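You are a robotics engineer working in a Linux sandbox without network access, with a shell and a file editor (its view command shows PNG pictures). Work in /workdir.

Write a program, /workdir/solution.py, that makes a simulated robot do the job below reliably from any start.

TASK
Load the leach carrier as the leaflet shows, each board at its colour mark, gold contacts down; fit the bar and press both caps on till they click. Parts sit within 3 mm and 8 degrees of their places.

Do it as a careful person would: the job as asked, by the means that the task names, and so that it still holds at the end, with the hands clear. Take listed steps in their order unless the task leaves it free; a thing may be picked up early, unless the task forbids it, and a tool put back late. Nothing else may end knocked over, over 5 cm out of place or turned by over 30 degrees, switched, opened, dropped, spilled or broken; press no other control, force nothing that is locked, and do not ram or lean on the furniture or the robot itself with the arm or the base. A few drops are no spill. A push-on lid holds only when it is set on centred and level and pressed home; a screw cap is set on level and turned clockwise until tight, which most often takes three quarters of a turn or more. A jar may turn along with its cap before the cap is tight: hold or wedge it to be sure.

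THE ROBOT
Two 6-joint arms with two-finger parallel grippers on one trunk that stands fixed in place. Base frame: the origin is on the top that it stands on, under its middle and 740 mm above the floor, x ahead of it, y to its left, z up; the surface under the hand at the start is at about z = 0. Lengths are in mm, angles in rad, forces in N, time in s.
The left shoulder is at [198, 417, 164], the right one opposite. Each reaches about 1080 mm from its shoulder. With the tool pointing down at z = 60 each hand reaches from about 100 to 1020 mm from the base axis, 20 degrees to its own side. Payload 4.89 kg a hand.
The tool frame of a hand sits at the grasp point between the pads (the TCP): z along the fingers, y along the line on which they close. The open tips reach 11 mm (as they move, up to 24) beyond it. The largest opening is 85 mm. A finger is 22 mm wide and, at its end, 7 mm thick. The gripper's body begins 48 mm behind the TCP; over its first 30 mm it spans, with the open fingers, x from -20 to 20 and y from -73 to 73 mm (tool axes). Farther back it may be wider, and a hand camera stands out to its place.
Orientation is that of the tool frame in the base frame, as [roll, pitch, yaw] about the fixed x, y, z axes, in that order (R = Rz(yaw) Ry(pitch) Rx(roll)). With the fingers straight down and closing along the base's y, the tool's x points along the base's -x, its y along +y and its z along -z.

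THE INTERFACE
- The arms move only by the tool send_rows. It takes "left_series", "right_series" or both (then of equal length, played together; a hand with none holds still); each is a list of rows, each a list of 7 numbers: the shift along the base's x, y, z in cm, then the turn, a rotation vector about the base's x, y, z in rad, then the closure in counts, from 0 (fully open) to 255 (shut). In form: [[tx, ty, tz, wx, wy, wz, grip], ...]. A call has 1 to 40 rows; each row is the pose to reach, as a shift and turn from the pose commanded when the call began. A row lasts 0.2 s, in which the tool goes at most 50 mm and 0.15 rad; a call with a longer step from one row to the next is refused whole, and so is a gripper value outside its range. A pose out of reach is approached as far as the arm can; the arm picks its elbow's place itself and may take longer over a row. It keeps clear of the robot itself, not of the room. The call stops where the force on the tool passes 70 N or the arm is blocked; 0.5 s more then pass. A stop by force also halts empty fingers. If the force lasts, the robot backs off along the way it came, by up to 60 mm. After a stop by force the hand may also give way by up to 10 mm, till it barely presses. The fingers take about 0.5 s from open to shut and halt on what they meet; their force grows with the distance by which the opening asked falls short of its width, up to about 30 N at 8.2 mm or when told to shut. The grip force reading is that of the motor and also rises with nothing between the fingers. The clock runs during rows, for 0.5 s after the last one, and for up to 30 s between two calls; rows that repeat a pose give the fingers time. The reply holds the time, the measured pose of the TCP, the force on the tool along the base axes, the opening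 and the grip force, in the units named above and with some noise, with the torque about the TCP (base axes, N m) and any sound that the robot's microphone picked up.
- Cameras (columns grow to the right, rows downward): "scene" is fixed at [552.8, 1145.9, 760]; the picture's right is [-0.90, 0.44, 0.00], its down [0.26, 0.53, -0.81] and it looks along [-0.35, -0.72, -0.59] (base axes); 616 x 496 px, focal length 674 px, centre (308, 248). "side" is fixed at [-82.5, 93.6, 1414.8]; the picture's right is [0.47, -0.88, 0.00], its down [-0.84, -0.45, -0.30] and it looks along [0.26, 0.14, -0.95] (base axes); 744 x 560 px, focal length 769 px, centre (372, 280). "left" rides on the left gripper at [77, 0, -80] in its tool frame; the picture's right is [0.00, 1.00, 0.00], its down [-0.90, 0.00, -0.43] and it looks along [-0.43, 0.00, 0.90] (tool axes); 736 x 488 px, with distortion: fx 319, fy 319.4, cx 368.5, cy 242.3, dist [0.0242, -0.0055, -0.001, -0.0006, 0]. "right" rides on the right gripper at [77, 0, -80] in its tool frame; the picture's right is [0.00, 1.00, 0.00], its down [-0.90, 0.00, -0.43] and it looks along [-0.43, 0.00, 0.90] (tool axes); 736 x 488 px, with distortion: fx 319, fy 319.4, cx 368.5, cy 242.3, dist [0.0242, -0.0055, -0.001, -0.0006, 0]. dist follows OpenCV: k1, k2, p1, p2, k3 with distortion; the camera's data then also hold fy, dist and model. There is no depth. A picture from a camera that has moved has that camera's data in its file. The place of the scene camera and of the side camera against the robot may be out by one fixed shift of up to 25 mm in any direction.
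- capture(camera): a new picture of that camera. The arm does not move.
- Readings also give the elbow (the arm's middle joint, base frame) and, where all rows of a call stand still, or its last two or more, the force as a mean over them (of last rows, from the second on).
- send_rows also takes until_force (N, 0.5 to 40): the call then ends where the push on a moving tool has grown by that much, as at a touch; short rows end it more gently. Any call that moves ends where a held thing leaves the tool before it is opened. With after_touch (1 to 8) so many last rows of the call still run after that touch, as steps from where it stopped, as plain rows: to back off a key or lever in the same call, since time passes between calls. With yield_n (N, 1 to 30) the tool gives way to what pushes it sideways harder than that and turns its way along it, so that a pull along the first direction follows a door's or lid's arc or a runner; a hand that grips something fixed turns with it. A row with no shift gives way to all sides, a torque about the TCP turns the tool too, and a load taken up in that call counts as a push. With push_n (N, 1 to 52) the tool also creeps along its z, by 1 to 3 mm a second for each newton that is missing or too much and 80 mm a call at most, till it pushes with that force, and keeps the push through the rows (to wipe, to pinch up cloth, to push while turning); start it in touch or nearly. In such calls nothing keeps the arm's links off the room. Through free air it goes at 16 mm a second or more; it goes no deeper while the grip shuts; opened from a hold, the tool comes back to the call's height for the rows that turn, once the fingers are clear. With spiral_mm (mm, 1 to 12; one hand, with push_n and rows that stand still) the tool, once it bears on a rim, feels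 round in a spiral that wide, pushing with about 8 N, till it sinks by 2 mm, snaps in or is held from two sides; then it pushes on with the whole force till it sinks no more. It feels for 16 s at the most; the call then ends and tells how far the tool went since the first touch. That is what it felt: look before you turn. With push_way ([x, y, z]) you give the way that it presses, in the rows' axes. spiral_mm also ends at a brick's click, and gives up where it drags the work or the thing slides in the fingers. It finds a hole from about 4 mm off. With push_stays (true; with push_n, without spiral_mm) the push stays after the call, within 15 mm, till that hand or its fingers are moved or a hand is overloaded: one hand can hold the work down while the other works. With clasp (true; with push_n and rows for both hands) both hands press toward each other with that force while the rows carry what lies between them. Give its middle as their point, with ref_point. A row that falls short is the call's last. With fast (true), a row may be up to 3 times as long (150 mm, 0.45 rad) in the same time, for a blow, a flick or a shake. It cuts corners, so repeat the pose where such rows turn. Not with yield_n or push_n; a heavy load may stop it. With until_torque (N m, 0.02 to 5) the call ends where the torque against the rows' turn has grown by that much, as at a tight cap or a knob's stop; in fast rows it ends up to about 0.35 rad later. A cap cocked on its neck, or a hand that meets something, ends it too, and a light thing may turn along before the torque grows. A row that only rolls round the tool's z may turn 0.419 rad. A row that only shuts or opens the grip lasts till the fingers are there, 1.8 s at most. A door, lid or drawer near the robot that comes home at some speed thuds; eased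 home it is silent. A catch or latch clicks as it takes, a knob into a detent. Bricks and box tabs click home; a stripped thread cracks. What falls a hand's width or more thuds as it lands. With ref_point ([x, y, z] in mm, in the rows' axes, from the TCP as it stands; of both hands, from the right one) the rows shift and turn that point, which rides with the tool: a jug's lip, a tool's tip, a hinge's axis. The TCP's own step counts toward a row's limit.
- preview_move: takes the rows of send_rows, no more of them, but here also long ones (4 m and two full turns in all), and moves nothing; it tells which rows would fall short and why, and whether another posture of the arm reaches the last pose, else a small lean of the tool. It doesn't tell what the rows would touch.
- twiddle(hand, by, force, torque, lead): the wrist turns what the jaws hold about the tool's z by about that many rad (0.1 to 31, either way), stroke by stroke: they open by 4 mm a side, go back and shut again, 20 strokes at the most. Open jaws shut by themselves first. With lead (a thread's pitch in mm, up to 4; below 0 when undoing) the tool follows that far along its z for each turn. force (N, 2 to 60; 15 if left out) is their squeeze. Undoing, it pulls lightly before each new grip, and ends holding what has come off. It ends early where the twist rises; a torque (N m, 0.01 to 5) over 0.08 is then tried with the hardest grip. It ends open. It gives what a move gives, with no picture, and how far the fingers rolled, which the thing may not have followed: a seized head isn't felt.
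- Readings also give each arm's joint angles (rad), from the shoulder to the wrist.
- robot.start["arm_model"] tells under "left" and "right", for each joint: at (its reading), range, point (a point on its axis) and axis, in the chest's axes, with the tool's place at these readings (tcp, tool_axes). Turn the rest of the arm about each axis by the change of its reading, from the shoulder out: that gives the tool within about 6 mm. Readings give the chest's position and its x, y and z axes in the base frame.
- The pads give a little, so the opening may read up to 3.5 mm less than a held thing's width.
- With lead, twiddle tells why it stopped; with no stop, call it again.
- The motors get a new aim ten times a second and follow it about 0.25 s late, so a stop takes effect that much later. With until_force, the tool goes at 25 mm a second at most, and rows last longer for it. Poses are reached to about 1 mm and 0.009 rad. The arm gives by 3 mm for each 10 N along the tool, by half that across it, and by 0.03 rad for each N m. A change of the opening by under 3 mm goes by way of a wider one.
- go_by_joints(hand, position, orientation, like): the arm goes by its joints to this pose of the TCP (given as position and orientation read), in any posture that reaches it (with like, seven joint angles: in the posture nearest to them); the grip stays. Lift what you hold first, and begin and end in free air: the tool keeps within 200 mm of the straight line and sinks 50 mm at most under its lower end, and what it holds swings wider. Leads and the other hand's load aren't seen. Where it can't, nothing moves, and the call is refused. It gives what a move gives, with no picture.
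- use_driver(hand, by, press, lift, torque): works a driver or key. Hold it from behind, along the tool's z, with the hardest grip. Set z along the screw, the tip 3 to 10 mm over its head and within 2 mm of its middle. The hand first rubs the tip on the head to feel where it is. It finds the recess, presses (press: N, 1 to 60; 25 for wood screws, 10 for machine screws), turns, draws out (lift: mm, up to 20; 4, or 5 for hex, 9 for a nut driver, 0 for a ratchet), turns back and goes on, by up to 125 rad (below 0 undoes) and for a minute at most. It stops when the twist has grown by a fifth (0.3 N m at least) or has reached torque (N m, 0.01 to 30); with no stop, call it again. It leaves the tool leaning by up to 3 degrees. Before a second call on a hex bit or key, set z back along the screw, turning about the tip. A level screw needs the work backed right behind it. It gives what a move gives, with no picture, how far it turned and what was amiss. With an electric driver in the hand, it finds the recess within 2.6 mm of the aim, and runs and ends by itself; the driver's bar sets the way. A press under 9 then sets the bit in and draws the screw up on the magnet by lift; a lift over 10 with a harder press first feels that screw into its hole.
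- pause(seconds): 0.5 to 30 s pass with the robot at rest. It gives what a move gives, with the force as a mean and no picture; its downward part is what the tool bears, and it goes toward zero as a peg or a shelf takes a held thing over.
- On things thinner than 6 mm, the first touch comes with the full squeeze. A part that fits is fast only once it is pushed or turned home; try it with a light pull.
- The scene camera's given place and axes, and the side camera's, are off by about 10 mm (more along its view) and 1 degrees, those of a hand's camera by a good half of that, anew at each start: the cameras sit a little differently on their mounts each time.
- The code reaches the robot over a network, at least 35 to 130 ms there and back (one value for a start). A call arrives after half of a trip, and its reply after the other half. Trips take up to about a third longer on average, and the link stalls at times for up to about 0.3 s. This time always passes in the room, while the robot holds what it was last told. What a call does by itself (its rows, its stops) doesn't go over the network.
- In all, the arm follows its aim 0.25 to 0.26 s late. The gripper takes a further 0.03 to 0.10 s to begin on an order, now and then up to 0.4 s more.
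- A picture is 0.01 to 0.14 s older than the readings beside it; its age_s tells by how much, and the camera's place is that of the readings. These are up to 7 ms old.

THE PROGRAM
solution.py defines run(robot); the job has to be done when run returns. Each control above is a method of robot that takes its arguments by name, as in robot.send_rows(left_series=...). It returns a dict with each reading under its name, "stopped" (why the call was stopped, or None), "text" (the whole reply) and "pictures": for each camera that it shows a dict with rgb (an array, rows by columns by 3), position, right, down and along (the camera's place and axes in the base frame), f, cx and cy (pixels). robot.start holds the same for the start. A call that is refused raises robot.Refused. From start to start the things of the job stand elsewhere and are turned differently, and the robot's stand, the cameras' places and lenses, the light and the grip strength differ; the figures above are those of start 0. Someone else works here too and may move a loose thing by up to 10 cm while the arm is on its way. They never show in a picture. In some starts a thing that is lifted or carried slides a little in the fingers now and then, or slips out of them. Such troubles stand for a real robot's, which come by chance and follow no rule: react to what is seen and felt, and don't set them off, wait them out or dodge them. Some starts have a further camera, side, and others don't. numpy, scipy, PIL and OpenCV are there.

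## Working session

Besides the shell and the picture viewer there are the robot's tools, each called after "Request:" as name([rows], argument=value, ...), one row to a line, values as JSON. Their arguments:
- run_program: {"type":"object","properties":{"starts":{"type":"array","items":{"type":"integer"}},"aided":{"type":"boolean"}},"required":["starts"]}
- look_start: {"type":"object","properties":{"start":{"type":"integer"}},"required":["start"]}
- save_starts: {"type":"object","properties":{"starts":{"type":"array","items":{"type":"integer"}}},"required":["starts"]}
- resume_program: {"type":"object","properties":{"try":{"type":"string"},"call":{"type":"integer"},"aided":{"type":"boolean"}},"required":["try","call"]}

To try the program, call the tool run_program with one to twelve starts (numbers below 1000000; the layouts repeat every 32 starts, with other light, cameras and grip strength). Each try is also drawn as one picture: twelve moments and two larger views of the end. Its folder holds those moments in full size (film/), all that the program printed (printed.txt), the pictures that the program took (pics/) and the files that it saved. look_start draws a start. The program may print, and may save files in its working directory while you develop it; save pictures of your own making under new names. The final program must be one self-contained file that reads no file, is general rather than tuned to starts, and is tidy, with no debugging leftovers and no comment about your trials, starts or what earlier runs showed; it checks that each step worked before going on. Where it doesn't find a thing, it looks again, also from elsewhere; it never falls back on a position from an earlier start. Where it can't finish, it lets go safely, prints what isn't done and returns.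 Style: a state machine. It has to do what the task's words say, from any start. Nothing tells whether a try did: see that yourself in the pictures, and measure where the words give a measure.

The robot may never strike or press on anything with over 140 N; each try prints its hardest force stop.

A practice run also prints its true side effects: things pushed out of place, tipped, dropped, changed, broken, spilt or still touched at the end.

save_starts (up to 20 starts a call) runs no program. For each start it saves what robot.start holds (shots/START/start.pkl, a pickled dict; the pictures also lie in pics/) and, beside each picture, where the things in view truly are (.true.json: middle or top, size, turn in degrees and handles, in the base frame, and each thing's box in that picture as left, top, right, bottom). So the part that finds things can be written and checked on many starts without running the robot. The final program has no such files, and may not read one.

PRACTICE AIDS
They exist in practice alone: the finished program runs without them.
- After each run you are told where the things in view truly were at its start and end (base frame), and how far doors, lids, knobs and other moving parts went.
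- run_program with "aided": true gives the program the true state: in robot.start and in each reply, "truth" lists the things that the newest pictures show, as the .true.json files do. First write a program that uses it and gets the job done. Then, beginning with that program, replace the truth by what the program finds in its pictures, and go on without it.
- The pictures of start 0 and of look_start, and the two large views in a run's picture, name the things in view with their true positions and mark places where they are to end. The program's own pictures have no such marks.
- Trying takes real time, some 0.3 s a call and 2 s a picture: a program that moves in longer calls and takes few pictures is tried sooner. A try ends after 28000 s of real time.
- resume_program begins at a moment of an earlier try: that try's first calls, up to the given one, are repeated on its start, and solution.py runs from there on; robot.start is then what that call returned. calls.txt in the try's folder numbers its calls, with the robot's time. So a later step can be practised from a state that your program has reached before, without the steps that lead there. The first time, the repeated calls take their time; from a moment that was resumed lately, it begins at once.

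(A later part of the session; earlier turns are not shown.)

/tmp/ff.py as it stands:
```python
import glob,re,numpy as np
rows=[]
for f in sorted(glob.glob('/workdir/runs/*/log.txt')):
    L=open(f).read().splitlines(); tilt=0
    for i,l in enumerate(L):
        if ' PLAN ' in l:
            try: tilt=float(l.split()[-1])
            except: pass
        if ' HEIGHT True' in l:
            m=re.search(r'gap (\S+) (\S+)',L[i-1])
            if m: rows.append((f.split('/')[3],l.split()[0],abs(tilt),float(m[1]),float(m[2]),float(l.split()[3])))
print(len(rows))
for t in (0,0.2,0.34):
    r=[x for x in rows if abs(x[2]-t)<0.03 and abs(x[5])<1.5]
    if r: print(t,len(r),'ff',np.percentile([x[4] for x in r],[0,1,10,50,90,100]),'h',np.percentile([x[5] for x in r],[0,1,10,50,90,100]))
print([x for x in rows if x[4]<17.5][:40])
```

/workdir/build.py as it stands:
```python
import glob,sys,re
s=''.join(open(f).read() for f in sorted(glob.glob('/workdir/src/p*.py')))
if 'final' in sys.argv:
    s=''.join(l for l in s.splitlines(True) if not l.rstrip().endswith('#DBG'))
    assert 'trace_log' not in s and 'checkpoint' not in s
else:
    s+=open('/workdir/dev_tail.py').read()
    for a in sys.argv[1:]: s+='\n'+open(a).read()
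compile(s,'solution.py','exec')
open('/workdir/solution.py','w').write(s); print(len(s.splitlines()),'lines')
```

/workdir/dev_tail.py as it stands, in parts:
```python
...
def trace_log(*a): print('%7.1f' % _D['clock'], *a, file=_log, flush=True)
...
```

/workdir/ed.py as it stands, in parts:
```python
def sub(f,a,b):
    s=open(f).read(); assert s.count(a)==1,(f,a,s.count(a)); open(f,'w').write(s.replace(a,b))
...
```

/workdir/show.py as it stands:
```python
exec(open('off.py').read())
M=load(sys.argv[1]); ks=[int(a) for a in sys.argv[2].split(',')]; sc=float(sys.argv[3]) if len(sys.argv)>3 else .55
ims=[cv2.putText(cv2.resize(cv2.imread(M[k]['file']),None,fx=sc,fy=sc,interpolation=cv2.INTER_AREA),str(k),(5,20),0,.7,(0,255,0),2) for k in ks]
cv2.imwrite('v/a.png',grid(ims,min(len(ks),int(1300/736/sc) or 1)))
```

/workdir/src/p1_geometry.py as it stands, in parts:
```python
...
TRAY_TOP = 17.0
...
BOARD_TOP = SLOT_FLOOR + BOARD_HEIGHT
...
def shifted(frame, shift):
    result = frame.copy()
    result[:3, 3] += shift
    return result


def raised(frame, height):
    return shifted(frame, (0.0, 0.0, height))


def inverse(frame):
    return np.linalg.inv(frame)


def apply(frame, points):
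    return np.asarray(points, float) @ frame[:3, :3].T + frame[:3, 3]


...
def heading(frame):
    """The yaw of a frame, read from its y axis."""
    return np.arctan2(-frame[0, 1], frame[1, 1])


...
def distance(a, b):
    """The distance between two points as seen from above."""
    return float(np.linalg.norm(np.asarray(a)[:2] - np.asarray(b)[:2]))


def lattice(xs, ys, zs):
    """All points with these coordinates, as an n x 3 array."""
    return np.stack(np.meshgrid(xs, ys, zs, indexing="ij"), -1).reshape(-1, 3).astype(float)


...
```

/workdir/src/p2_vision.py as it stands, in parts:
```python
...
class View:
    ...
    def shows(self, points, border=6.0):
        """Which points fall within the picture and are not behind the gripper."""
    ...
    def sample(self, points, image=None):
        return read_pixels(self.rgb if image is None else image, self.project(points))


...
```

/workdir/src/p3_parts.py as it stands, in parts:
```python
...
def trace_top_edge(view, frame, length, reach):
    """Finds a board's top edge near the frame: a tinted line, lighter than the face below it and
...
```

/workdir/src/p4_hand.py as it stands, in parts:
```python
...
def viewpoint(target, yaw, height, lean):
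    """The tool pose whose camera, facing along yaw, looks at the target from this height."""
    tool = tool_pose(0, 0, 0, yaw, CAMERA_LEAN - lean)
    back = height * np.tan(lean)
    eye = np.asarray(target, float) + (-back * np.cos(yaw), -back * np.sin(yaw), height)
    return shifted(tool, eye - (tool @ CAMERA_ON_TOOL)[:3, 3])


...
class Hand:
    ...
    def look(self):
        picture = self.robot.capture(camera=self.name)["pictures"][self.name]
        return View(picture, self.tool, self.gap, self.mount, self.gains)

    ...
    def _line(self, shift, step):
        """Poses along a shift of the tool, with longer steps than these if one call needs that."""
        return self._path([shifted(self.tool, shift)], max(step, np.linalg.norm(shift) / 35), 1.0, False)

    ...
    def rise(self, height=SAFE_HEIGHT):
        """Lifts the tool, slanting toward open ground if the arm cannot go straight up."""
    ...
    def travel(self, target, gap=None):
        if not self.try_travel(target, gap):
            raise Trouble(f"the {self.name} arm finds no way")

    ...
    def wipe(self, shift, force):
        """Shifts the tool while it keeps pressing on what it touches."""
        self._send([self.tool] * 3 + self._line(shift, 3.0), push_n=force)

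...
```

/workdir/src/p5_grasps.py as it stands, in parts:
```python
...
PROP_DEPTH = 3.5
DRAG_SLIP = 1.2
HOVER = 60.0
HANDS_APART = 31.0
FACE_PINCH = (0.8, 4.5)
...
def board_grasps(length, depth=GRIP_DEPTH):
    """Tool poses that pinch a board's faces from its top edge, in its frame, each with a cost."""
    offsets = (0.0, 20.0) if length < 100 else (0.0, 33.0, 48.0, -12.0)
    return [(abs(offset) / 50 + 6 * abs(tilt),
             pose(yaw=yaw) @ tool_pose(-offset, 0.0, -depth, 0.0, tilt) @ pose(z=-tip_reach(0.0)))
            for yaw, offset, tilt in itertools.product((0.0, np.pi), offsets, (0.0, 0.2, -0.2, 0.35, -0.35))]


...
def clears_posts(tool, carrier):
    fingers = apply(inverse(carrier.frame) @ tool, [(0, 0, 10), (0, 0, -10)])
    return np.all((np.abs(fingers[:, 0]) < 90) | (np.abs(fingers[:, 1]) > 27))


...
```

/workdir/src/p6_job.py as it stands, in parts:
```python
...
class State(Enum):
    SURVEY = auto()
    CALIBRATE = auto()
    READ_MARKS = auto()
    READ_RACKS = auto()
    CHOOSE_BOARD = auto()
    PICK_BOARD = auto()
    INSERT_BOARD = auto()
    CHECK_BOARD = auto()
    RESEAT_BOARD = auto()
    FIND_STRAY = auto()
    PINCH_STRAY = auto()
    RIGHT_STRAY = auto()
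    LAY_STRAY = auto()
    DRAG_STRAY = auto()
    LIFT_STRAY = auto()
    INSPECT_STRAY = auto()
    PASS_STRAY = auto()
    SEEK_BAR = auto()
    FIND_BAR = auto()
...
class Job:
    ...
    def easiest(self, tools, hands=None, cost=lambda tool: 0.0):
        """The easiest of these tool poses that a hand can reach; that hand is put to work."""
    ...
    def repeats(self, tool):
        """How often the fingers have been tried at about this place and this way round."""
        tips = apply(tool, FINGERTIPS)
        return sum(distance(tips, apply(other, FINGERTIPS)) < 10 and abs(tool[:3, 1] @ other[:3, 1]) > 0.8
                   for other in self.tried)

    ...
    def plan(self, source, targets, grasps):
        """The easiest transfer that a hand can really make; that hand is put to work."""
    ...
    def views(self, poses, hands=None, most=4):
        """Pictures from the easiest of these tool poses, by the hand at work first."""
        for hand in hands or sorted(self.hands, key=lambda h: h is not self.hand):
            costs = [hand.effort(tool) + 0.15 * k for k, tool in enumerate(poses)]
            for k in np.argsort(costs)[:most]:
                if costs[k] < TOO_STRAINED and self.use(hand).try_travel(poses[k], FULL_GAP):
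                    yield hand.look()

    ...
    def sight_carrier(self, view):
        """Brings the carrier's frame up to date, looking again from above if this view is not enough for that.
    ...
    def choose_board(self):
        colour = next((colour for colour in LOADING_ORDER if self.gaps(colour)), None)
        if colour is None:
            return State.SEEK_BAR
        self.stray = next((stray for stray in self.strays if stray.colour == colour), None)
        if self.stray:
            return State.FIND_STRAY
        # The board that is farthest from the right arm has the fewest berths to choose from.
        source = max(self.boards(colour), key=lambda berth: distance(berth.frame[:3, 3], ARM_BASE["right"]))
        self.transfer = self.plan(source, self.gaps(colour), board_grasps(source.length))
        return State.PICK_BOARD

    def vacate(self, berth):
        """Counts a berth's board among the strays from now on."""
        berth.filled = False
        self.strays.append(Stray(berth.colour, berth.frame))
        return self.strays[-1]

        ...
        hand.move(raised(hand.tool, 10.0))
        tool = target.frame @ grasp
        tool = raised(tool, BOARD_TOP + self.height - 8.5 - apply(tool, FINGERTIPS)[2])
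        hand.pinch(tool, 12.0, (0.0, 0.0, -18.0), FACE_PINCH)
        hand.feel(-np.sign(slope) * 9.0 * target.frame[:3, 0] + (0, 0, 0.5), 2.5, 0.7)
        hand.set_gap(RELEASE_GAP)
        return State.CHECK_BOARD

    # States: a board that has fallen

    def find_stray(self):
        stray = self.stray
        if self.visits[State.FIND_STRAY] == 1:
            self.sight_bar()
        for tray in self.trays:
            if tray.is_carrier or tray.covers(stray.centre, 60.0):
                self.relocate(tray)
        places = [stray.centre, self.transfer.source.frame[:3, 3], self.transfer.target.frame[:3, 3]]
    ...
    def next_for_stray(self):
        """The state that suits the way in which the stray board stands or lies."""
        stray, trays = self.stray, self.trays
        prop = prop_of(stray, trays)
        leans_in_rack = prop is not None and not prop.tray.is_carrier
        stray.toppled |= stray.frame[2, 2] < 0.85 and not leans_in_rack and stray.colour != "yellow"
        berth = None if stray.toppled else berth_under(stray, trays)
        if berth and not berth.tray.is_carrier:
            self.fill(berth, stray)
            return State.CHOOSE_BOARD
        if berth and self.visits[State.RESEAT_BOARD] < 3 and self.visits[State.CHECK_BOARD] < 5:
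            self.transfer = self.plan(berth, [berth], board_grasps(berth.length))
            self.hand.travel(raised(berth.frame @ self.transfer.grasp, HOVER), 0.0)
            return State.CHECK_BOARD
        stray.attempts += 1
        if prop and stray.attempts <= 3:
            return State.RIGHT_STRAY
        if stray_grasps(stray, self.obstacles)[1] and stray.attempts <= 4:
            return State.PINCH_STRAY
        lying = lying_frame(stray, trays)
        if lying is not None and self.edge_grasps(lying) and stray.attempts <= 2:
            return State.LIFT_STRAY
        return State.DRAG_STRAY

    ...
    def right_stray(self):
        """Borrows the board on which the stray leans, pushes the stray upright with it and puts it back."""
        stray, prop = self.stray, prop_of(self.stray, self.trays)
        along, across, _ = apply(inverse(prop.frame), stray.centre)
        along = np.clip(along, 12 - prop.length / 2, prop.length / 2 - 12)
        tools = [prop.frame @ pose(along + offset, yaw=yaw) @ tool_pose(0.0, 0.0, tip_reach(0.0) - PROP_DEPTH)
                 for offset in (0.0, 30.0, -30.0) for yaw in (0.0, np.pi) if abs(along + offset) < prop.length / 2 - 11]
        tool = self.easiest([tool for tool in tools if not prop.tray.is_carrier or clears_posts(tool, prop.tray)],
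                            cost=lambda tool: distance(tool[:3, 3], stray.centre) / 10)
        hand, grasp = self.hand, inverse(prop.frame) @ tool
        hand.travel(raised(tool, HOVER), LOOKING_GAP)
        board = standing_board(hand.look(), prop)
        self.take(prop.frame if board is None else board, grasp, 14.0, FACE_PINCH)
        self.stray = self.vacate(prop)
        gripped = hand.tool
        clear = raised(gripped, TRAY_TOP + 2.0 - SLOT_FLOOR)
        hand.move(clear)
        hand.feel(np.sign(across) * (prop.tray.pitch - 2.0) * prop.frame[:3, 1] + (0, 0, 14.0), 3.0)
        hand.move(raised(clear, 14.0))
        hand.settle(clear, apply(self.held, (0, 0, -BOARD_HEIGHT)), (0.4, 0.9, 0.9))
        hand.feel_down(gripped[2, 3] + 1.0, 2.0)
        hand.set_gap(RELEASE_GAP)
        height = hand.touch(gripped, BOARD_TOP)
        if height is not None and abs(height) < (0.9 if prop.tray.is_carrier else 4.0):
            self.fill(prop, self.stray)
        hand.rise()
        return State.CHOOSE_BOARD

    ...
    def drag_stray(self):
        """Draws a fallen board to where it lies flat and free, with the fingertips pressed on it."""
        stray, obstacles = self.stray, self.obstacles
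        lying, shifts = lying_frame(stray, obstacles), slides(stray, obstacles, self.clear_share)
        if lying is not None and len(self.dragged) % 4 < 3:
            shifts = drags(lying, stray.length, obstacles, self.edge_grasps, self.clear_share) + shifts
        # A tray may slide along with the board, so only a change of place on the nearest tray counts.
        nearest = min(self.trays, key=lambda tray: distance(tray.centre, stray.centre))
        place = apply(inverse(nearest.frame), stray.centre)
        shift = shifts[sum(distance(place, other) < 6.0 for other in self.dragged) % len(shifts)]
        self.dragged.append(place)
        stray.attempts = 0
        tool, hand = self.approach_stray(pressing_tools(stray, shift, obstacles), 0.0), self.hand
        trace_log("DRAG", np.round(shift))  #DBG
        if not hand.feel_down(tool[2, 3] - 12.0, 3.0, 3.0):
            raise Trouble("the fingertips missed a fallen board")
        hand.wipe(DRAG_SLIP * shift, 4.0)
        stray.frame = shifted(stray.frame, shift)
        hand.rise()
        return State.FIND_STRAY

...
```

```bash
cd /workdir; sed -i "s/gap (\\\\S+) (\\\\S+)/gap (\\\\S+) ([0-9.]+)/" /tmp/ff.py; python3 /tmp/ff.py; sed -n 118,306p src/p1_geometry.py; sed -n 17,72p src/p3_parts.py
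```

```text
1493
0 1009 ff [12.    13.008 17.58  24.    33.1   36.5  ] h [-0.53 -0.45 -0.35 -0.22 -0.03  0.2 ]
0.2 50 ff [13.    14.421 18.89  24.1   32.68  34.8  ] h [-0.57   -0.5308 -0.4    -0.2    -0.029   1.31  ]
0.34 7 ff [12.7   12.724 12.94  25.    31.32  32.4  ] h [-0.42   -0.4146 -0.366  -0.22    0.35    1.19  ]
[('030_start35', '131.6', 0.0, 0.0, 16.5, -0.22), ('030_start35', '169.2', 0.0, 0.1, 16.2, -0.34), ('030_start35', '201.2', 0.0, 0.0, 16.1, -0.12), ('030_start35', '234.1', 0.0, 0.0, 16.4, -0.45), ('030_start35', '268.9', 0.0, 0.0, 16.3, -0.03), ('030_start35', '297.9', 0.0, 0.0, 16.2, -0.02), ('030_start35', '340.3', 0.0, 0.0, 15.1, -0.33), ('030_start35', '375.6', 0.0, 0.1, 16.4, -0.23), ('030_start35', '405.4', 0.0, 0.0, 14.2, -0.05), ('030_start35', '437.6', 0.0, 0.0, 16.2, -0.44), ('030_start35', '467.0', 0.0, 0.0, 16.1, -0.15), ('030_start35', '501.6', 0.2, 0.1, 16.2, -0.43), ('030_start35', '534.5', 0.0, 0.0, 14.8, -0.1), ('030_start35', '572.6', 0.0, 0.3, 16.1, 5.52), ('030_start35', '576.6', 0.0, 0.3, 15.8, 4.03), ('030_start35', '592.5', 0.0, 0.0, 15.3, -0.42), ('030_start35', '636.4', 0.0, 0.0, 14.8, -0.12), ('030_start35', '674.4', 0.0, 0.2, 15.9, 3.7), ('030_start35', '717.1', 0.0, 0.2, 15.5, 3.45), ('030_start36', '440.0', 0.0, 0.0, 17.0, -0.22), ('030_start37', '176.6', 0.0, 0.0, 16.5, -0.2), ('030_start37', '307.2', 0.0, 0.0, 16.6, -0.2), ('030_start37', '733.3', 0.0, 0.0, 12.9, 3.5), ('033_start17', '118.3', 0.0, 0.0, 12.9, -0.13), ('033_start17', '151.4', 0.0, 0.0, 16.3, -0.3), ('033_start17', '188.2', 0.0, 0.1, 12.9, -0.2), ('033_start17', '225.5', 0.0, 0.0, 17.0, -0.21), ('033_start17', '261.5', 0.0, 0.1, 13.0, 5.52), ('033_start17', '265.4', 0.0, 0.1, 17.2, 3.82), ('033_start17', '281.0', 0.0, 0.1, 12.6, -0.02), ('033_start17', '319.0',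 0.0, 0.0, 13.4, -0.24), ('033_start17', '364.1', 0.0, 0.2, 16.2, 4.5), ('033_start17', '368.0', 0.0, 0.2, 16.6, 2.56), ('033_start17', '381.9', 0.0, 0.0, 13.1, 4.48), ('033_start17', '386.0', 0.0, 0.0, 13.2, 2.48), ('033_start17', '401.2', 0.0, 0.1, 12.8, -0.34), ('033_start17', '594.9', 0.0, 0.0, 13.2, -0.24), ('033_start17', '669.2', 0.0, 0.0, 12.5, -0.33), ('033_start20', '203.9', 0.0, 0.3, 16.3, 4.4), ('033_start20', '208.1', 0.0, 0.3, 16.4, 2.7)]
def unit(vectors):
    return vectors / np.maximum(np.linalg.norm(vectors, axis=-1, keepdims=True), 1e-9)


def distance(a, b):
    """The distance between two points as seen from above."""
    return float(np.linalg.norm(np.asarray(a)[:2] - np.asarray(b)[:2]))


def lattice(xs, ys, zs):
    """All points with these coordinates, as an n x 3 array."""
    return np.stack(np.meshgrid(xs, ys, zs, indexing="ij"), -1).reshape(-1, 3).astype(float)


def circle(count):
    angles = np.arange(count) * 2 * np.pi / count
    return np.stack([np.cos(angles), np.sin(angles), np.zeros(count)], 1)


BOARD_FACE = pose(z=-BOARD_HEIGHT / 2, roll=-np.pi / 2)     # in a board's frame: its middle, y toward its contacts
FINGERS_DOWN = pose(yaw=np.pi, roll=np.pi)
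HALF_TURN = pose(yaw=np.pi)
CAMERA_ON_TOOL = pose(77.0, 0.0, -80.0, pitch=-CAMERA_LEAN) @ pose(yaw=np.pi / 2)


def tool_pose(x, y, z, yaw=0.0, pitch=0.0):
    """A tool pointing down, its camera behind it as seen along yaw."""
    return pose(x, y, z, yaw, pitch) @ FINGERS_DOWN


def tip_reach(gap):
    """How far the fingertips stand beyond the TCP at this opening."""
    return 24.0 - 13.0 * (max(gap, 0.0) / FULL_GAP) ** 2.5


FINGERTIPS = (0.0, 0.0, tip_reach(0.0))


def lowest_tip(tool):
    """The level of the lowest corner of the shut fingertips."""
    return apply(tool, np.add(FINGERTIPS, [(-11, 0, 0), (11, 0, 0)]))[:, 2].min()


@dataclass(eq=False)
class Berth:
    """The room for one board in a tray."""
    tray: "Tray"
    x: float
    y: float
    colour: str
    chips: int = 1
    filled: bool = False

    @property
    def length(self):
        return BOARD_LENGTH[self.colour]

    @property
    def frame(self):
        return self.tray.frame @ pose(self.x, self.y, BOARD_TOP, -self.chips * np.pi / 2)


@dataclass(eq=False)
class Stray:
    """A board that is in no berth, at the frame where it was last known to be."""
    colour: str
    frame: np.ndarray
    toppled: bool = False       # it may have come to rest upside down
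    misses: int = 0             # searches in a row that have not found it
    attempts: int = 0           # tries to take it where it is now

    @property
    def length(self):
        return BOARD_LENGTH[self.colour]

    @property
    def centre(self):
        return apply(self.frame, (0.0, 0.0, -BOARD_HEIGHT / 2))


@dataclass(eq=False)
class Tray:
    frame: np.ndarray
    slots: int
    is_carrier: bool = False
    berths: list = field(default_factory=list)
    bar_fitted: bool = False

    @property
    def pitch(self):
        return CARRIER_PITCH if self.is_carrier else RACK_PITCH

    @property
    def slot_xs(self):
        return (np.arange(self.slots) - (self.slots - 1) / 2) * self.pitch

    @property
    def half_length(self):
        return CARRIER_HALF_LENGTH if self.is_carrier else self.slots * RACK_PITCH / 2

    @property
    def centre(self):
        return self.frame[:3, 3]

    def covers(self, points, margin=0.0):
        local = np.abs(apply(inverse(self.frame), points))
        return (local[..., 0] < self.half_length + margin) & (local[..., 1] < TRAY_HALF_WIDTH + margin)

    def blocks(self, lean=0.0):
        """What stands on the tray, as boxes (lowest corner, highest corner) in its frame."""
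        boxes = [((b.x - 2 - lean, b.y - b.length / 2 - 1, TRAY_TOP),
                  (b.x + 2 + lean, b.y + b.length / 2 + 1, BOARD_TOP)) for b in self.berths if b.filled]
        if self.is_carrier:
            boxes += [((x - 12, -12, TRAY_TOP), (x + 12, 12, PIN_TOP + 6)) for x in (-POST_X, POST_X)]
        if self.bar_fitted:
            boxes += [((-145, -17, POST_SHOULDER), (145, 17, POST_SHOULDER + BAR_THICKNESS)),
                      ((-57, -8, POST_SHOULDER), (57, 8, POST_SHOULDER + HANDLE_TOP))]
        return boxes

    def in_sight(self, eye, points):
        """Which points nothing on the tray hides from the eye, all in the tray's frame."""
        clear = np.ones(len(points), bool)
        rays = eye - points
        rays[np.abs(rays) < 1e-6] = 1e-6
        for low, high in self.blocks(lean=2.0):
            a, b = (np.array(low) - points) / rays, (np.array(high) - points) / rays
            enter, leave = np.minimum(a, b).max(1), np.maximum(a, b).min(1)
            clear &= (enter > leave) | (leave <= 0)
        return clear

    def hides(self, eye, point):
        return not self.in_sight(apply(inverse(self.frame), eye), apply(inverse(self.frame), [point]))[0]


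@dataclass
class LooseBar:
    """The bar on the bench. It is in the fingers' way like a tray, but offers no floor."""
    frame: np.ndarray

    def covers(self, points):
        return np.zeros(np.shape(points)[:-1], bool)

    def blocks(self):
        return [(middle - half - (3, 3, 0), middle + half + (3, 3, 0)) for middle, half in BAR_BLOCKS]


def ground_level(points, trays):
    return TRAY_TOP * np.any([tray.covers(points) for tray in trays], 0)


def highest_support(points, trays):
    """The highest level that something near each point offers to a thing that lies across the trays."""
    level = ground_level(points, trays)
    for tray in trays:
        local = apply(inverse(tray.frame), points)[..., None, :2]
        boxes = np.reshape(tray.blocks(), (-1, 2, 3))
        near = np.all((local > boxes[:, 0, :2] - 10) & (local < boxes[:, 1, :2] + 10), -1)
        level = np.maximum(level, np.max(near * boxes[:, 1, 2], -1, initial=0.0))
    return level


def obstructed(points, trays):
    """Whether any of these points lies in the bench, in a tray or in what stands on one."""
    for tray in trays:
        local = apply(inverse(tray.frame), points)
        if any(np.all((local > low) & (local < high), 1).any() for low, high in tray.blocks()):
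            return True
    return bool(np.any(points[:, 2] < ground_level(points, trays)))


def fingers_fit(tool, gap, trays):
    """Whether there is room for both fingers at this opening, with nothing in the way between them."""
    points = []
    for up in (1, 4, 8, 14, 20, 30, 42):
        half = gap / 2 + min(7 + 1.2 * up, 10 + 0.45 * up)
        points.append(lattice(np.linspace(-11, 11, 8), np.linspace(-half, half, 2 + int(half)), [tip_reach(gap) - up]))
    return not obstructed(apply(tool, np.concatenate(points)), trays)


def berths_of(tray, x, colour):
    ys = (-HALF_SLOT_Y, HALF_SLOT_Y) if colour == "blue" else (0.0,)
    return [Berth(tray, x, y, colour) for y in ys]


def new_carrier(frame):
    carrier = Tray(frame, len(SLOT_COLOURS), is_carrier=True)
    for x, colour in zip(carrier.slot_xs, SLOT_COLOURS):
        carrier.berths += berths_of(carrier, x, colour)
    return carrier
    """Finds a board's top edge near the frame: a tinted line, lighter than the face below it and
    lighter or more tinted than what lies behind it.

    Gives the share of the line that is plain to see (None if it is hidden) and the y at which it seems
    to pass either end.
    """
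    places, ys = np.linspace(-0.9, 0.9, 24), np.arange(-reach - 5, reach + 5, 0.2)
    points = apply(frame, lattice(places * length / 2, ys, [0.0])).reshape(len(places), len(ys), 3)
    rgb, seen = view.sample(points), view.shows(points)
    level = np.where(seen, rgb.max(2), np.nan)
    side = 1 if apply(inverse(frame), view.eye)[1] < 0 else -1
    rise, fall = (np.nan_to_num(level - np.roll(level, s * 7, 1)) for s in (side, -side))
    plain = (rise > 6 + 0.12 * level) & (chroma(rgb) > 3 + 0.1 * level)
    plain &= (fall > 0.25 * level) | (chroma(rgb) - np.roll(chroma(rgb), -side * 8, 1) > 9)
    merit = np.where(plain, np.sqrt(np.maximum(rise + 0.5 * np.maximum(fall, 0), 0)), 0)
    middles, slopes = np.meshgrid(np.arange(-reach, reach + 0.1, 0.2), np.arange(-0.6 * reach, 0.6 * reach + 0.1, 0.2))
    lines = middles.reshape(-1, 1) + slopes.reshape(-1, 1) * places
    rows, columns = np.arange(len(places)), np.clip(np.round((lines - ys[0]) / 0.2).astype(int), 0, len(ys) - 1)
    best = np.argmax(merit[rows, columns].sum(1) - 0.5 * np.abs(slopes.ravel()))
    visible = seen[rows, columns[best]]
    share = plain[rows, columns[best]][visible].mean() if visible.sum() >= 6 else None
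    return share, middles.flat[best] + slopes.flat[best] * np.array([-1.0, 1.0])


def shows_board(view, berth, reach=3.0):
    """Whether a board's top edge runs along the berth; None if the view can't tell."""
    share, _ = trace_top_edge(view, berth.frame, berth.length, reach)
    return None if share is None else share > 0.6


def standing_board(view, board):
    """The exact frame of a standing board, from its top edge and the end under the camera; or None."""
    share, ends = trace_top_edge(view, board.frame, board.length, 5.0)
    trace_log("top edge", share, np.round(ends, 1))  #DBG
    if share is None or share < 0.45:
        return None
    frame = board.frame @ pose(y=ends.mean(), yaw=(ends[1] - ends[0]) / board.length)
    side = np.sign(apply(inverse(frame), view.eye)[0])
    xs = np.arange(-18.0, 14.0, 0.25)
    points = apply(frame, lattice(side * (board.length / 2 + xs), [-0.4, 0.0, 0.4], [0.0])).reshape(len(xs), 3, 3)
    rgb = view.sample(points)
    level = np.convolve((chroma(rgb) * rgb.max(2)).max(1), np.ones(5) / 5, "same")
    end = xs[np.argmax((level < 0.3 * np.median(level[:20])) & (xs > xs[20]))]
    trace_log("top end", end)  #DBG
    return frame @ pose(x=side * end) if view.shows(points, 2.0).all() and abs(end) < 12 else frame


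def rack_matches(view, rack):
    """Whether boards stand in the slots where they should, and in none beside them."""
    for x in Tray(rack.frame, rack.slots + 2).slot_xs:
        expected = [berth for berth in rack.berths if berth.filled and berth.x == x]
        shares = [trace_top_edge(view, b.frame, b.length, 3.0)[0] for b in expected or [Berth(rack, x, 0.0, "green")]]
        shares = [share for share in shares if share is not None]
        if shares and (max(shares) < 0.25 if expected else max(shares) > 0.8):
            trace_log("mismatch", x, shares)  #DBG
            return False
```

```bash
cd /workdir; cp solution.py /tmp/sol_dev_emul.py; cat > solution.py <<'E'
def run(robot):
    def show(tag, r):
        p = robot.capture(camera="left")
        for t in p["truth"]:
            c = t.get("centre")
            if c and "blue" in t["name"] and abs(c[0]-236) < 8 and abs(c[1]-91) < 15:
                print(tag, t, r["left_position"], r["left_finger_force"], r["left_force"])
    show("before", robot.start)
    r = robot.send_rows(left_series=[[0,0,-0.15*k,0,0,0,255] for k in range(1,13)], until_force=3.0)
    show("touch", r)
    r = robot.send_rows(left_series=[[0,0,2.5,0,0,0,255]]+4*[[0,0,5,0,0,0,255]])
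    show("risen", r)
E
```

```text
(no output)
```

Request:
resume_program(try="047_start139", call=299, aided=true)

```text
start 139: the program ran to its end; ended at 432 s after 5 calls; force stops 0; side effects: none; picture: runs/048_start139/film.png
truly, at the start (base frame, mm): leach carrier middle [227.0, 126.0, 29.0], turned -166.0 degrees; green desktop board middle [324.0, 374.0, 23.0], turned 2.0 degrees; green desktop board middle [327.0, 286.0, 23.0], turned 2.0 degrees; green desktop board middle [241.0, -100.0, 23.0], turned -24.0 degrees; yellow divider middle [326.0, 308.0, 23.0], turned 2.0 degrees; blue laptop board middle [288.0, 351.0, 23.0], turned 2.0 degrees; blue laptop board middle [360.0, 353.0, 23.0], turned 2.0 degrees; blue laptop board middle [217.0, -66.0, 23.0], turned -24.0 degrees; blue laptop board middle [283.0, -94.0, 23.0], turned -24.0 degrees; blue laptop board middle [182.0, -146.0, 23.0], turned -24.0 degrees; blue laptop board middle [248.0, -175.0, 23.0], turned -24.0 degrees; yellow divider middle [232.0, -120.0, 23.0], turned -24.0 degrees; red desktop board middle [323.0, 396.0, 23.0], turned 2.0 degrees; red desktop board middle [325.0, 330.0, 23.0], turned 2.0 degrees; red desktop board middle [224.0, -140.0, 23.0], turned -24.0 degrees; grey clamp bar middle [460.0, 96.0, 24.0], turned -89.0 degrees
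truly, at the end (base frame, mm): leach carrier middle [227.0, 126.0, 29.0], turned -166.0 degrees; green desktop board middle [284.0, 141.0, 23.0], turned -76.0 degrees; green desktop board middle [304.0, 146.0, 23.0], turned -76.0 degrees; green desktop board middle [234.0, -104.0, 18.0], turned -23.0 degrees; yellow divider middle [187.0, 117.0, 23.0], turned -76.0 degrees; blue laptop board middle [288.0, 350.0, 23.0], turned 2.0 degrees; blue laptop board middle [359.0, 354.0, 23.0], turned 2.0 degrees; blue laptop board middle [217.0, -65.0, 23.0], turned -24.0 degrees; blue laptop board middle [283.0, -94.0, 23.0], turned -24.0 degrees; blue laptop board middle [181.0, -145.0, 23.0], turned -24.0 degrees; blue laptop board middle [248.0, -174.0, 23.0], turned -24.0 degrees; yellow divider middle [266.0, 136.0, 23.0], turned -76.0 degrees; red desktop board middle [322.0, 396.0, 23.0], turned 2.0 degrees; red desktop board middle [324.0, 330.0, 23.0], turned 2.0 degrees; red desktop board middle [223.0, -140.0, 23.0], turned -24.0 degrees; grey clamp bar middle [460.0, 96.0, 24.0], turned -89.0 degrees
```

```bash
cd /workdir; awk '$1>784 && $1<925' runs/047_start165/log.txt | grep -A4 " DRAG \[" | cut -c1-200; python3 show.py 47:165 88,89,90,91 0.8; grep -n "^class View" -A62 src/p2_vision.py; grep -n "def carrier_in_place" -A12 src/*.py
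```

```text
  792.6 DRAG [-4. 53. -0.]
  797.6 #496  mv l 24 [193.0, 171.8, 43.2] F [-0.8, 0.0, 0.1] [0.0, -0.03, 0.02] gap 0.1 22.8 {'until_force': 3.0} stopped in row 22 (left hand): the force on the tool changed by as much as was asked;
  802.4 #497  mv l 25 [188.4, 222.9, 41.7] F [0.3, 0.7, -0.6] [0.0, -0.01, 0.0] gap 0.1 24.9 {'push_n': 4.0}  
  804.0 #498  mv l 5 [190.4, 223.4, 114.7] F [0.8, -0.6, -0.1] [-0.01, 0.02, 0.01] gap 0.1 25.1   
  804.0 == FIND_STRAY after call 498
--
  834.3 DRAG [-0. 30.  0.]
  839.5 #517  mv r 24 [189.9, 226.7, 38.7] F [-0.7, -0.2, 1.1] [0.04, 0.03, -0.02] gap 0.0 26.6 {'until_force': 3.0} stopped in row 23 (right hand): the force on the tool changed by as much as was ask
  843.0 #518  mv r 15 [189.7, 262.6, 27.1] F [-0.2, 0.6, 0.6] [-0.02, -0.01, 0.02] gap 0.0 26.3 {'push_n': 4.0}  
  844.8 #519  mv r 6 [189.0, 263.1, 115.3] F [0.4, -0.4, -0.3] [-0.03, -0.03, 0.0] gap 0.0 26.8   
  844.8 == FIND_STRAY after call 519
--
  879.8 DRAG [-9. 38. -0.]
  884.8 #538  mv r 25 [196.5, 227.4, 40.5] F [0.5, -0.6, 0.7] [0.04, -0.01, -0.01] gap 0.0 26.0 {'until_force': 3.0} stopped in row 22 (right hand): the force on the tool changed by as much as was ask
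  889.2 #539  mv r 19 [186.0, 272.0, 24.1] F [0.6, -0.3, -0.4] [0.0, 0.02, 0.02] gap 0.0 24.7 {'push_n': 4.0}  
  890.9 #540  mv r 6 [188.0, 271.4, 116.3] F [-0.1, 0.8, -0.1] [0.02, -0.04, 0.0] gap 0.0 26.4   
  890.9 == FIND_STRAY after call 540
--
  921.8 DRAG [  9. -38.   0.]
6:class View:
7-    """A picture from a hand camera. mount is the camera's measured error against the place that it reports."""
8-
9-    def __init__(self, picture, tool, gap, mount=None, gains=1.0):
10-        self.lens, self.tool, self.gap = picture, tool, gap
11-        self.rgb = np.asarray(picture["rgb"], np.float32) * gains
12-        self.grey = self.rgb[..., :2].mean(2)
13-        axes = Rotation.from_matrix(np.stack([picture[k] for k in ("right", "down", "along")], 1))
14-        self.reported = twist([*axes.as_rotvec(), *picture["position"]])
15-        self.margin = 10.0 if mount is None else 3.0
16-        self.remount(np.zeros(6) if mount is None else mount)
17-
18-    def remount(self, mount):
19-        self.frame = self.reported @ twist(mount)
20-        self.eye = self.frame[:3, 3]
21-
22-    def project(self, points):
23-        local = (np.asarray(points, float) - self.eye) @ self.frame[:3, :3]
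24-        depth = np.maximum(local[..., 2], 1e-3)
25-        x, y = np.clip(local[..., 0] / depth, -2, 2), np.clip(local[..., 1] / depth, -2, 2)
26-        k1, k2, p1, p2, k3 = self.lens.get("dist", np.zeros(5))
27-        r2 = x * x + y * y
28-        gain = 1 + r2 * (k1 + r2 * (k2 + r2 * k3))
29-        x, y = x * gain + 2 * p1 * x * y + p2 * (r2 + 2 * x * x), y * gain + p1 * (r2 + 2 * y * y) + 2 * p2 * x * y
30-        return np.stack([self.lens["cx"] + self.lens["f"] * x,
31-                         self.lens["cy"] + self.lens.get("fy", self.lens["f"]) * y], -1)
32-
33-    def shows(self, points, border=6.0):
34-        """Which points fall within the picture and are not behind the gripper."""
35-        to_tool = inverse(self.tool)
36-        eye, local = apply(to_tool, self.eye), apply(to_tool, points)
37-        tip, half, m = tip_reach(self.gap), self.gap / 2, self.margin
38-        pixels, size = self.project(points), np.array(self.grey.shape[::-1])
39-        seen = np.all((pixels > border) & (pixels < size - 1 - border), -1)
40-        for x in (13.0, 0.0, -13.0):
41-            share = (eye[0] - x) / np.maximum(eye[0] - local[..., 0], 1e-3)
42-            y = np.abs(eye[1] + share * (local[..., 1] - eye[1]))
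43-            z = eye[2] + share * (local[..., 2] - eye[2])
44-            finger = (z < tip + m) & (y > half - m) & (y < half + 14 + m)
45-            linkage = (z < tip - 34 + m) & (y < half + 55 + m) & (y > half - 25 - m)
46-            seen &= (share > 1) | ~(finger | linkage | (z < -44 + m))
47-        return seen
48-
49-    def sample(self, points, image=None):
50-        return read_pixels(self.rgb if image is None else image, self.project(points))
51-
52-
53-def read_pixels(image, pixels):
54-    """The image's values at an array of pixel places (n x 2 or n x m x 2)."""
55-    grid = pixels.astype(np.float32).reshape(pixels.shape[0], -1, 2)
56-    values = cv2.remap(image, grid, None, cv2.INTER_CUBIC, borderMode=cv2.BORDER_REPLICATE)
57-    return values.reshape(pixels.shape[:-1] + image.shape[2:])
58-
59-
60-def chroma(rgb):
61-    return np.ptp(rgb, axis=-1)
62-
63-
64-def colour_masks(rgb, least_saturation=0.42):
65-    """For each colour of the job, which of these values have it."""
66-    hsv = cv2.cvtColor(np.clip(rgb, 0, 255).astype(np.float32).reshape(-1, 1, 3), cv2.COLOR_RGB2HSV)
67-    hue, saturation, value = (hsv[..., k].reshape(rgb.shape[:-1]) for k in range(3))
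68-    vivid = (saturation > least_saturation) & (saturation * value > np.minimum(14, 50 * least_saturation))
src/p2_vision.py:293:def carrier_in_place(view, carrier, reach):
src/p2_vision.py-294-    """Whether the carrier's long sides are still within reach of where they were, as far as the view can tell."""
src/p2_vision.py-295-    trace = Trace(view, carrier.frame, carrier_edges(carrier, carrier.frame, view, False), reach)
src/p2_vision.py-296-    if np.sum(trace.expected == "rail") < 8:
src/p2_vision.py-297-        return True
src/p2_vision.py-298-    trace_log("in place", trace.support(fit_flat(trace, carrier.frame, 1.0), "rail", 1.0), np.sum(trace.expected == "rail"))  #DBG
src/p2_vision.py-299-    return trace.support(fit_flat(trace, carrier.frame, 1.0), "rail", 1.0)[1] > 0.5
src/p2_vision.py-300-
src/p2_vision.py-301-
src/p2_vision.py-302-def turned_like(frame, other):
src/p2_vision.py-303-    """The frame, turned by half a turn if that brings it nearer to the other."""
src/p2_vision.py-304-    return frame if frame[:3, 0] @ other[:3, 0] >= 0 else frame @ HALF_TURN
src/p2_vision.py-305-
```

View /workdir/v/a.png

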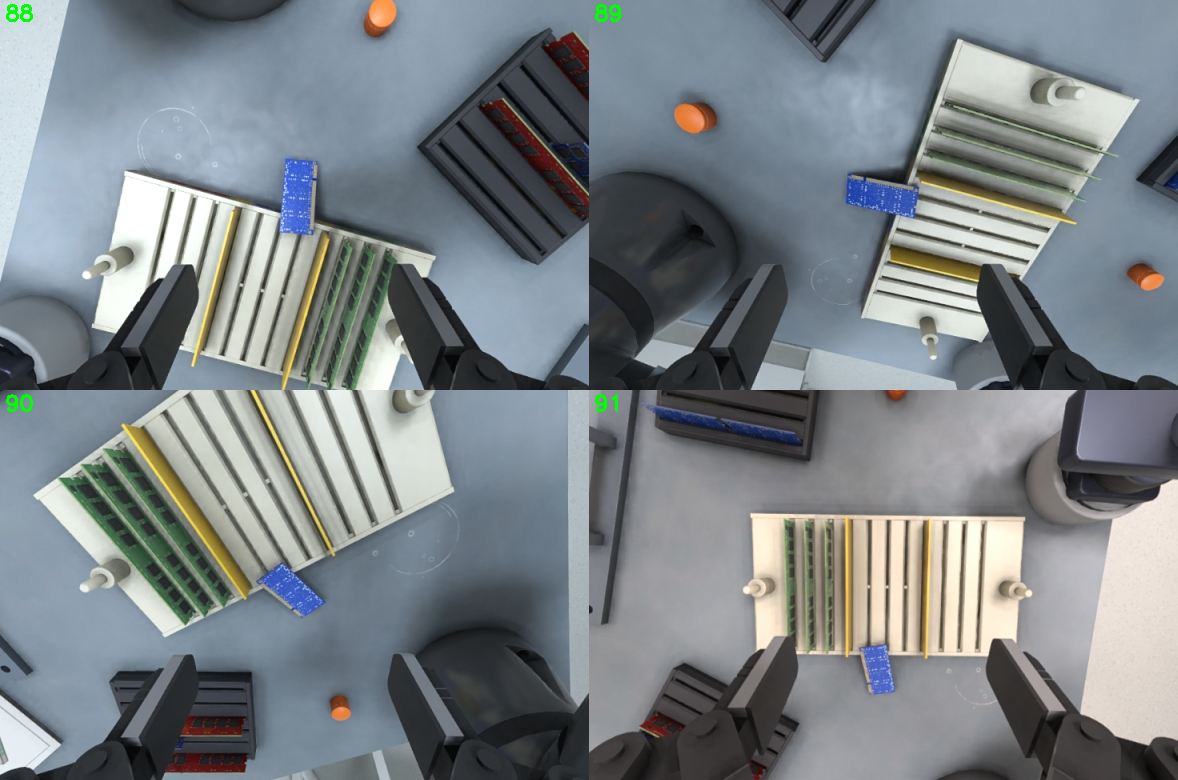

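```bash
cd /workdir; cp -r src src_old47; cat ed.py; cat > /tmp/e.py <<'E'
from ed import *
sub(H,"self._line(shift, 3.0), push_n=force)","self._line(shift, 1.5), push_n=force)")
sub(P,'''def rack_matches(view, rack):''','''def looks_seated(view, berth):
    """Whether a board's top edge runs level along its berth. Only a view from a slant can tell."""
    share, ends = trace_top_edge(view, berth.frame, berth.length, 7.0)
    _, across, height = apply(inverse(berth.frame), view.eye)
    slant = abs(across) / height
    trace_log("seated", berth.x, berth.y, share and round(share, 2), round(slant, 2), np.round(ends, 1))  #DBG
    if share is None or share < 0.45 or slant < 0.4:
        return False
    return abs(ends[1] - ends[0]) < 4.5 * slant and abs(ends.mean()) < 3.5


def came_along(tray, before, after):
    """Whether a tray has moved with the hand between two views, rather than stayed in its place."""
    places = lattice(np.arange(-8, 8.1, 0.2) / 8 * (tray.half_length + 8), np.arange(-83.0, 84.0, 2.0), [TRAY_TOP])
    points = apply(tray.frame, places)
    towed = points + (after.eye - before.eye) * (1, 1, 0)
    seen = before.shows(points) & after.shows(points) & after.shows(towed)
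    if seen.sum() < 200:
        return False
    misfits = [np.abs(after.sample(later[seen]) - before.sample(points[seen])).mean() for later in (points, towed)]
    trace_log("towed?", seen.sum(), np.round(misfits, 1))  #DBG
    return misfits[1] < 0.7 * misfits[0]


def rack_matches(view, rack):''')
sub(Y,'''    filled: bool = False

''','''    filled: bool = False
    doubts: int = 0             # times that its board has not looked seated

''')
sub(J,'''        hand.wipe(DRAG_SLIP * shift, 4.0)
        stray.frame = shifted(stray.frame, shift)
        hand.rise()
''','''        stages, view = int(np.linalg.norm(shift) / DRAG_STAGE) + 1, hand.look()
        for _ in range(stages):
            hand.wipe(DRAG_SLIP * shift / stages, 4.0)
            stray.frame, before, view = shifted(stray.frame, shift / stages), view, hand.look()
            if came_along(nearest, before, view):
                break
        hand.rise()
''')
sub(G,"DRAG_SLIP = 1.2\n","DRAG_SLIP = 1.2\nDRAG_STAGE = 18.0\n")
sub(J,'''                 for offset in (0.0, 30.0, -30.0) for yaw in (0.0, np.pi) if abs(along + offset) < prop.length / 2 - 11]
        tool = self.easiest([tool for tool in tools if not prop.tray.is_carrier or clears_posts(tool, prop.tray)],
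                            cost=lambda tool: distance(tool[:3, 3], stray.centre) / 10)
        hand, grasp = self.hand, inverse(prop.frame) @ tool
''','''                 for offset in (0.0, 30.0, -30.0, 48.0, -48.0) for yaw in (0.0, np.pi)
                 if abs(along + offset) < prop.length / 2 - 7]
        tool = self.easiest([tool for tool in tools if not prop.tray.is_carrier or clears_posts(tool, prop.tray)],
                            cost=lambda tool: distance(tool[:3, 3], stray.centre) / 10 + 6 * self.repeats(tool))
        hand, grasp = self.hand, inverse(prop.frame) @ tool
        self.tried.append(tool)
''')
sub(J,"    RESEAT_BOARD = auto()\n","    RESEAT_BOARD = auto()\n    INSPECT_CARRIER = auto()\n")
sub(J,'''        if colour is None:
            return State.SEEK_BAR
''','''        if colour is None:
            return State.INSPECT_CARRIER
''')
sub(J,'''    # States: a board that has fallen
''','''    def feel_again(self, berth):
        """Brings a hand above a berth of the carrier in which the stray board seems to stand."""
        self.transfer = self.plan(berth, [berth], board_grasps(berth.length))
        self.hand.travel(raised(berth.frame @ self.transfer.grasp, HOVER), 0.0)
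        return State.CHECK_BOARD

    def inspect_carrier(self):
        """Looks over the loaded boards, and has any that does not look seated felt again."""
        carrier = self.carrier
        doubtful = [berth for berth in carrier.berths if berth.doubts < 2]
        for x, height in ((-55.0, 200), (55.0, 200), (-70.0, 150), (70.0, 150)):
            poses = [viewpoint(apply(carrier.frame, (x, 0.0, BOARD_TOP)), heading(carrier.frame) + turn, height, lean)
                     for lean in (0.65, 0.55) for turn in (0, np.pi, 0.4, -0.4, np.pi + 0.4, np.pi - 0.4)]
            view = next(self.views(poses), None) if any(berth.x * x >= 0 for berth in doubtful) else None
            if view is not None:
                if not self.sight_carrier(view):
                    return State.INSPECT_CARRIER
                doubtful = [berth for berth in doubtful if not looks_seated(view, berth)]
        trace_log("DOUBTFUL", [(b.x, b.y) for b in doubtful])  #DBG
        if not doubtful:
            return State.SEEK_BAR
        doubtful[0].doubts += 1
        self.stray = self.vacate(doubtful[0])
        return self.feel_again(doubtful[0])

    # States: a board that has fallen
''')
sub(J,'''            self.transfer = self.plan(berth, [berth], board_grasps(berth.length))
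            self.hand.travel(raised(berth.frame @ self.transfer.grasp, HOVER), 0.0)
            return State.CHECK_BOARD
        stray.attempts += 1''','''            return self.feel_again(berth)
        stray.attempts += 1''')
E
python3 /tmp/e.py; python3 build.py; cat dev_tail.py | head -90; cat sm.py
```

```text
def sub(f,a,b):
    s=open(f).read(); assert s.count(a)==1,(f,a,s.count(a)); open(f,'w').write(s.replace(a,b))
Y,V,P,H,G,J=['/workdir/src/'+n for n in('p1_geometry.py','p2_vision.py','p3_parts.py','p4_hand.py','p5_grasps.py','p6_job.py')]
2692 lines


# ---- dev only ----
import time as _time, pickle as _pickle, traceback as _tb, sys as _sys
np.set_printoptions(precision=3, suppress=True, linewidth=200, legacy='1.25')
_log = open('log.txt', 'w')
_D = dict(clock=0.0, truth={}, n=0, meta=[], t0=_time.time())
def trace_log(*a): print('%7.1f' % _D['clock'], *a, file=_log, flush=True)
class _Proxy:
    def __init__(s, r):
        s._r = r; s.start = dict(r.start); s.Refused = r.Refused; s.start['pictures'] = {'left': None, 'right': None, **r.start['pictures']}
    def __getattr__(s, name):
        f = getattr(s._r, name)
        def call(**kw):
            _D['n'] += 1
            if _D['n'] > _D.get('cap', 1600): raise SystemError('call cap')
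            try: r = f(**kw)
            except s.Refused as e:
                trace_log('#%d' % _D['n'], name, 'REFUSED', str(e)[:200]); raise
            _D['clock'] = r.get('clock', _D['clock'])
            if name == 'capture':
                pic = r['pictures'][kw['camera']]
                fr = _sys._getframe(1); names = []; hand = fr.f_locals.get('self')
                while fr and len(names) < 4: names.append(fr.f_code.co_name); fr = fr.f_back
                k = len(_D['meta'])
                _D['meta'].append(dict(k=k, call=_D['n'], by=names, hand=kw['camera'], gap=getattr(hand, 'gap', 85), mount=getattr(hand, 'mount', None), gains=getattr(hand, 'gains', 1.0), tool=getattr(hand, 'tool', None), truth=r.get('truth'), pic={a: b for a, b in pic.items() if a != 'rgb'}))
                _pickle.dump(_D['meta'], open('meta.pkl', 'wb'))
                _D['truth'] = r.get('truth')
                trace_log('#%d' % _D['n'], 'PIC', k, kw['camera'], names[1:3])
                job = _D.get('job')
                if r.get('truth') and names[1] in ('insert_board', 'pick_board'):
                    T = _D['meta'][-1]['tool']; F = T @ job.held if names[1] == 'insert_board' else job.transfer.source.frame
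                    q = min(r['truth'], key=lambda q: np.linalg.norm(apply(inverse(F), q['centre']) - (0, 0, -15)))
                    trace_log('TRUE', names[1][:4], (apply(inverse(F), q['centre']) + (0, 0, 15)).round(1), q['tilt'])
            elif name == 'preview_move':
                if 'fall short' in r['text']: trace_log('#%d' % _D['n'], 'preview', r['text'][:170])
            else:
                h = 'left' if 'left_series' in kw else 'right'
                extra = [l for l in r['text'].split('\n') if not l.startswith(('left', 'right', 'chest', 'clock', 'stopped in', 'hardest', 'stops so'))]
                trace_log('#%d' % _D['n'], ' mv', h[0], len(kw.get(h + '_series', [])), r[h + '_position'], 'F', r[h + '_force'], r[h + '_ft_torque'], 'gap', r[h + '_finger_gap'], r[h + '_finger_force'], {k: v for k, v in kw.items() if 'series' not in k} or '', (r['stopped'] or '')[:110], extra or '')
                hd = _sys._getframe(1).f_locals.get('self')
                if r.get('truth') and getattr(hd, 'holding', False):
                    ro, pi_, ya = r[h + '_orientation']; T = inverse(pose(*r[h + '_position'], ya, pi_, ro))
                    q = min(r['truth'], key=lambda q: np.linalg.norm(apply(T, q['centre']) * (0.3, 2, 1) - (0, 0, 25)))
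                    trace_log('INHAND', q['name'][:5], apply(T, q['centre']).round().astype(int), q['tilt'], 'z', q['foot_top_z'][0])
            return r
        return call
def _mk(name): return globals()[name].__new__(globals()[name])
class _P(_pickle.Pickler):
    def persistent_id(s, o):
        if isinstance(o, _Proxy): return ('robot',)
        if isinstance(o, type) and globals().get(o.__name__) is o and o.__module__ == __name__: return ('cls', o.__name__)
        if isinstance(o, State): return ('state', o.name)
        if isinstance(o, dict) and 'rgb' in o: return ('pic',)
        return None
class _U(_pickle.Unpickler):
    def persistent_load(s, k):
        return {'robot': lambda: _D['robot'], 'cls': lambda: globals()[k[1]], 'state': lambda: State[k[1]], 'pic': lambda: None}[k[0]]()
def checkpoint(job, state):
    _D['job'] = job
    trace_log('==', state.name, 'after call', _D['n'])
    _D.setdefault('ck', {})
    import io
    f = io.BytesIO(); _P(f).dump((job, state)); _D['ck'][_D['n']] = f.getvalue()
    _pickle.dump(_D['ck'], open('ck.pkl', 'wb'))
def restore(robot, path, call):
    import io
    _D['robot'] = robot; _D['n'] = call
    job, state = _U(io.BytesIO(_pickle.load(open(path, 'rb'))[call])).load()
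    for h in job.hands:
        h._note(robot.start)
    return job, state
def resume(robot, job, state): return job, state
_run = run
def run(robot):
    try: _run(_Proxy(robot))
    except Exception:
        print(_tb.format_exc()[-900:]); trace_log(_tb.format_exc())
    print('calls', _D['n'], 'pics', len(_D['meta']), 'real %.0f' % (_time.time() - _D['t0']))
import sys,glob,re
for d in sorted(glob.glob(f"runs/{int(sys.argv[1]):03d}_start*"),key=lambda d:int(d.split('start')[1])):
    try: L=open(d+'/log.txt').read().splitlines()
    except: continue
    hs=[float(l.split()[3]) for l in L if 'HEIGHT True' in l]
    st=[l.split()[2] for l in L if l.split()[1:2]==['==']]
    odd={s:st.count(s) for s in set(st) if 'STRAY' in s or s in('RESEAT_BOARD','FIND_BAR','LIFT_BAR','SET_DOWN','GIVE_UP')}
    print(d.split('/')[1],'pick',st.count('PICK_BOARD'),'ins',st.count('INSERT_BOARD'),'bar',st.count('PICK_BAR'),st.count('FIT_BAR'),'cap',st.count('FIT_CAP'),odd,'none',sum('end shift None' in l for l in L),[(l.split()[0],' '.join(l.split()[2:])[:60]) for l in L if 'TROUBLE' in l][:6])
```

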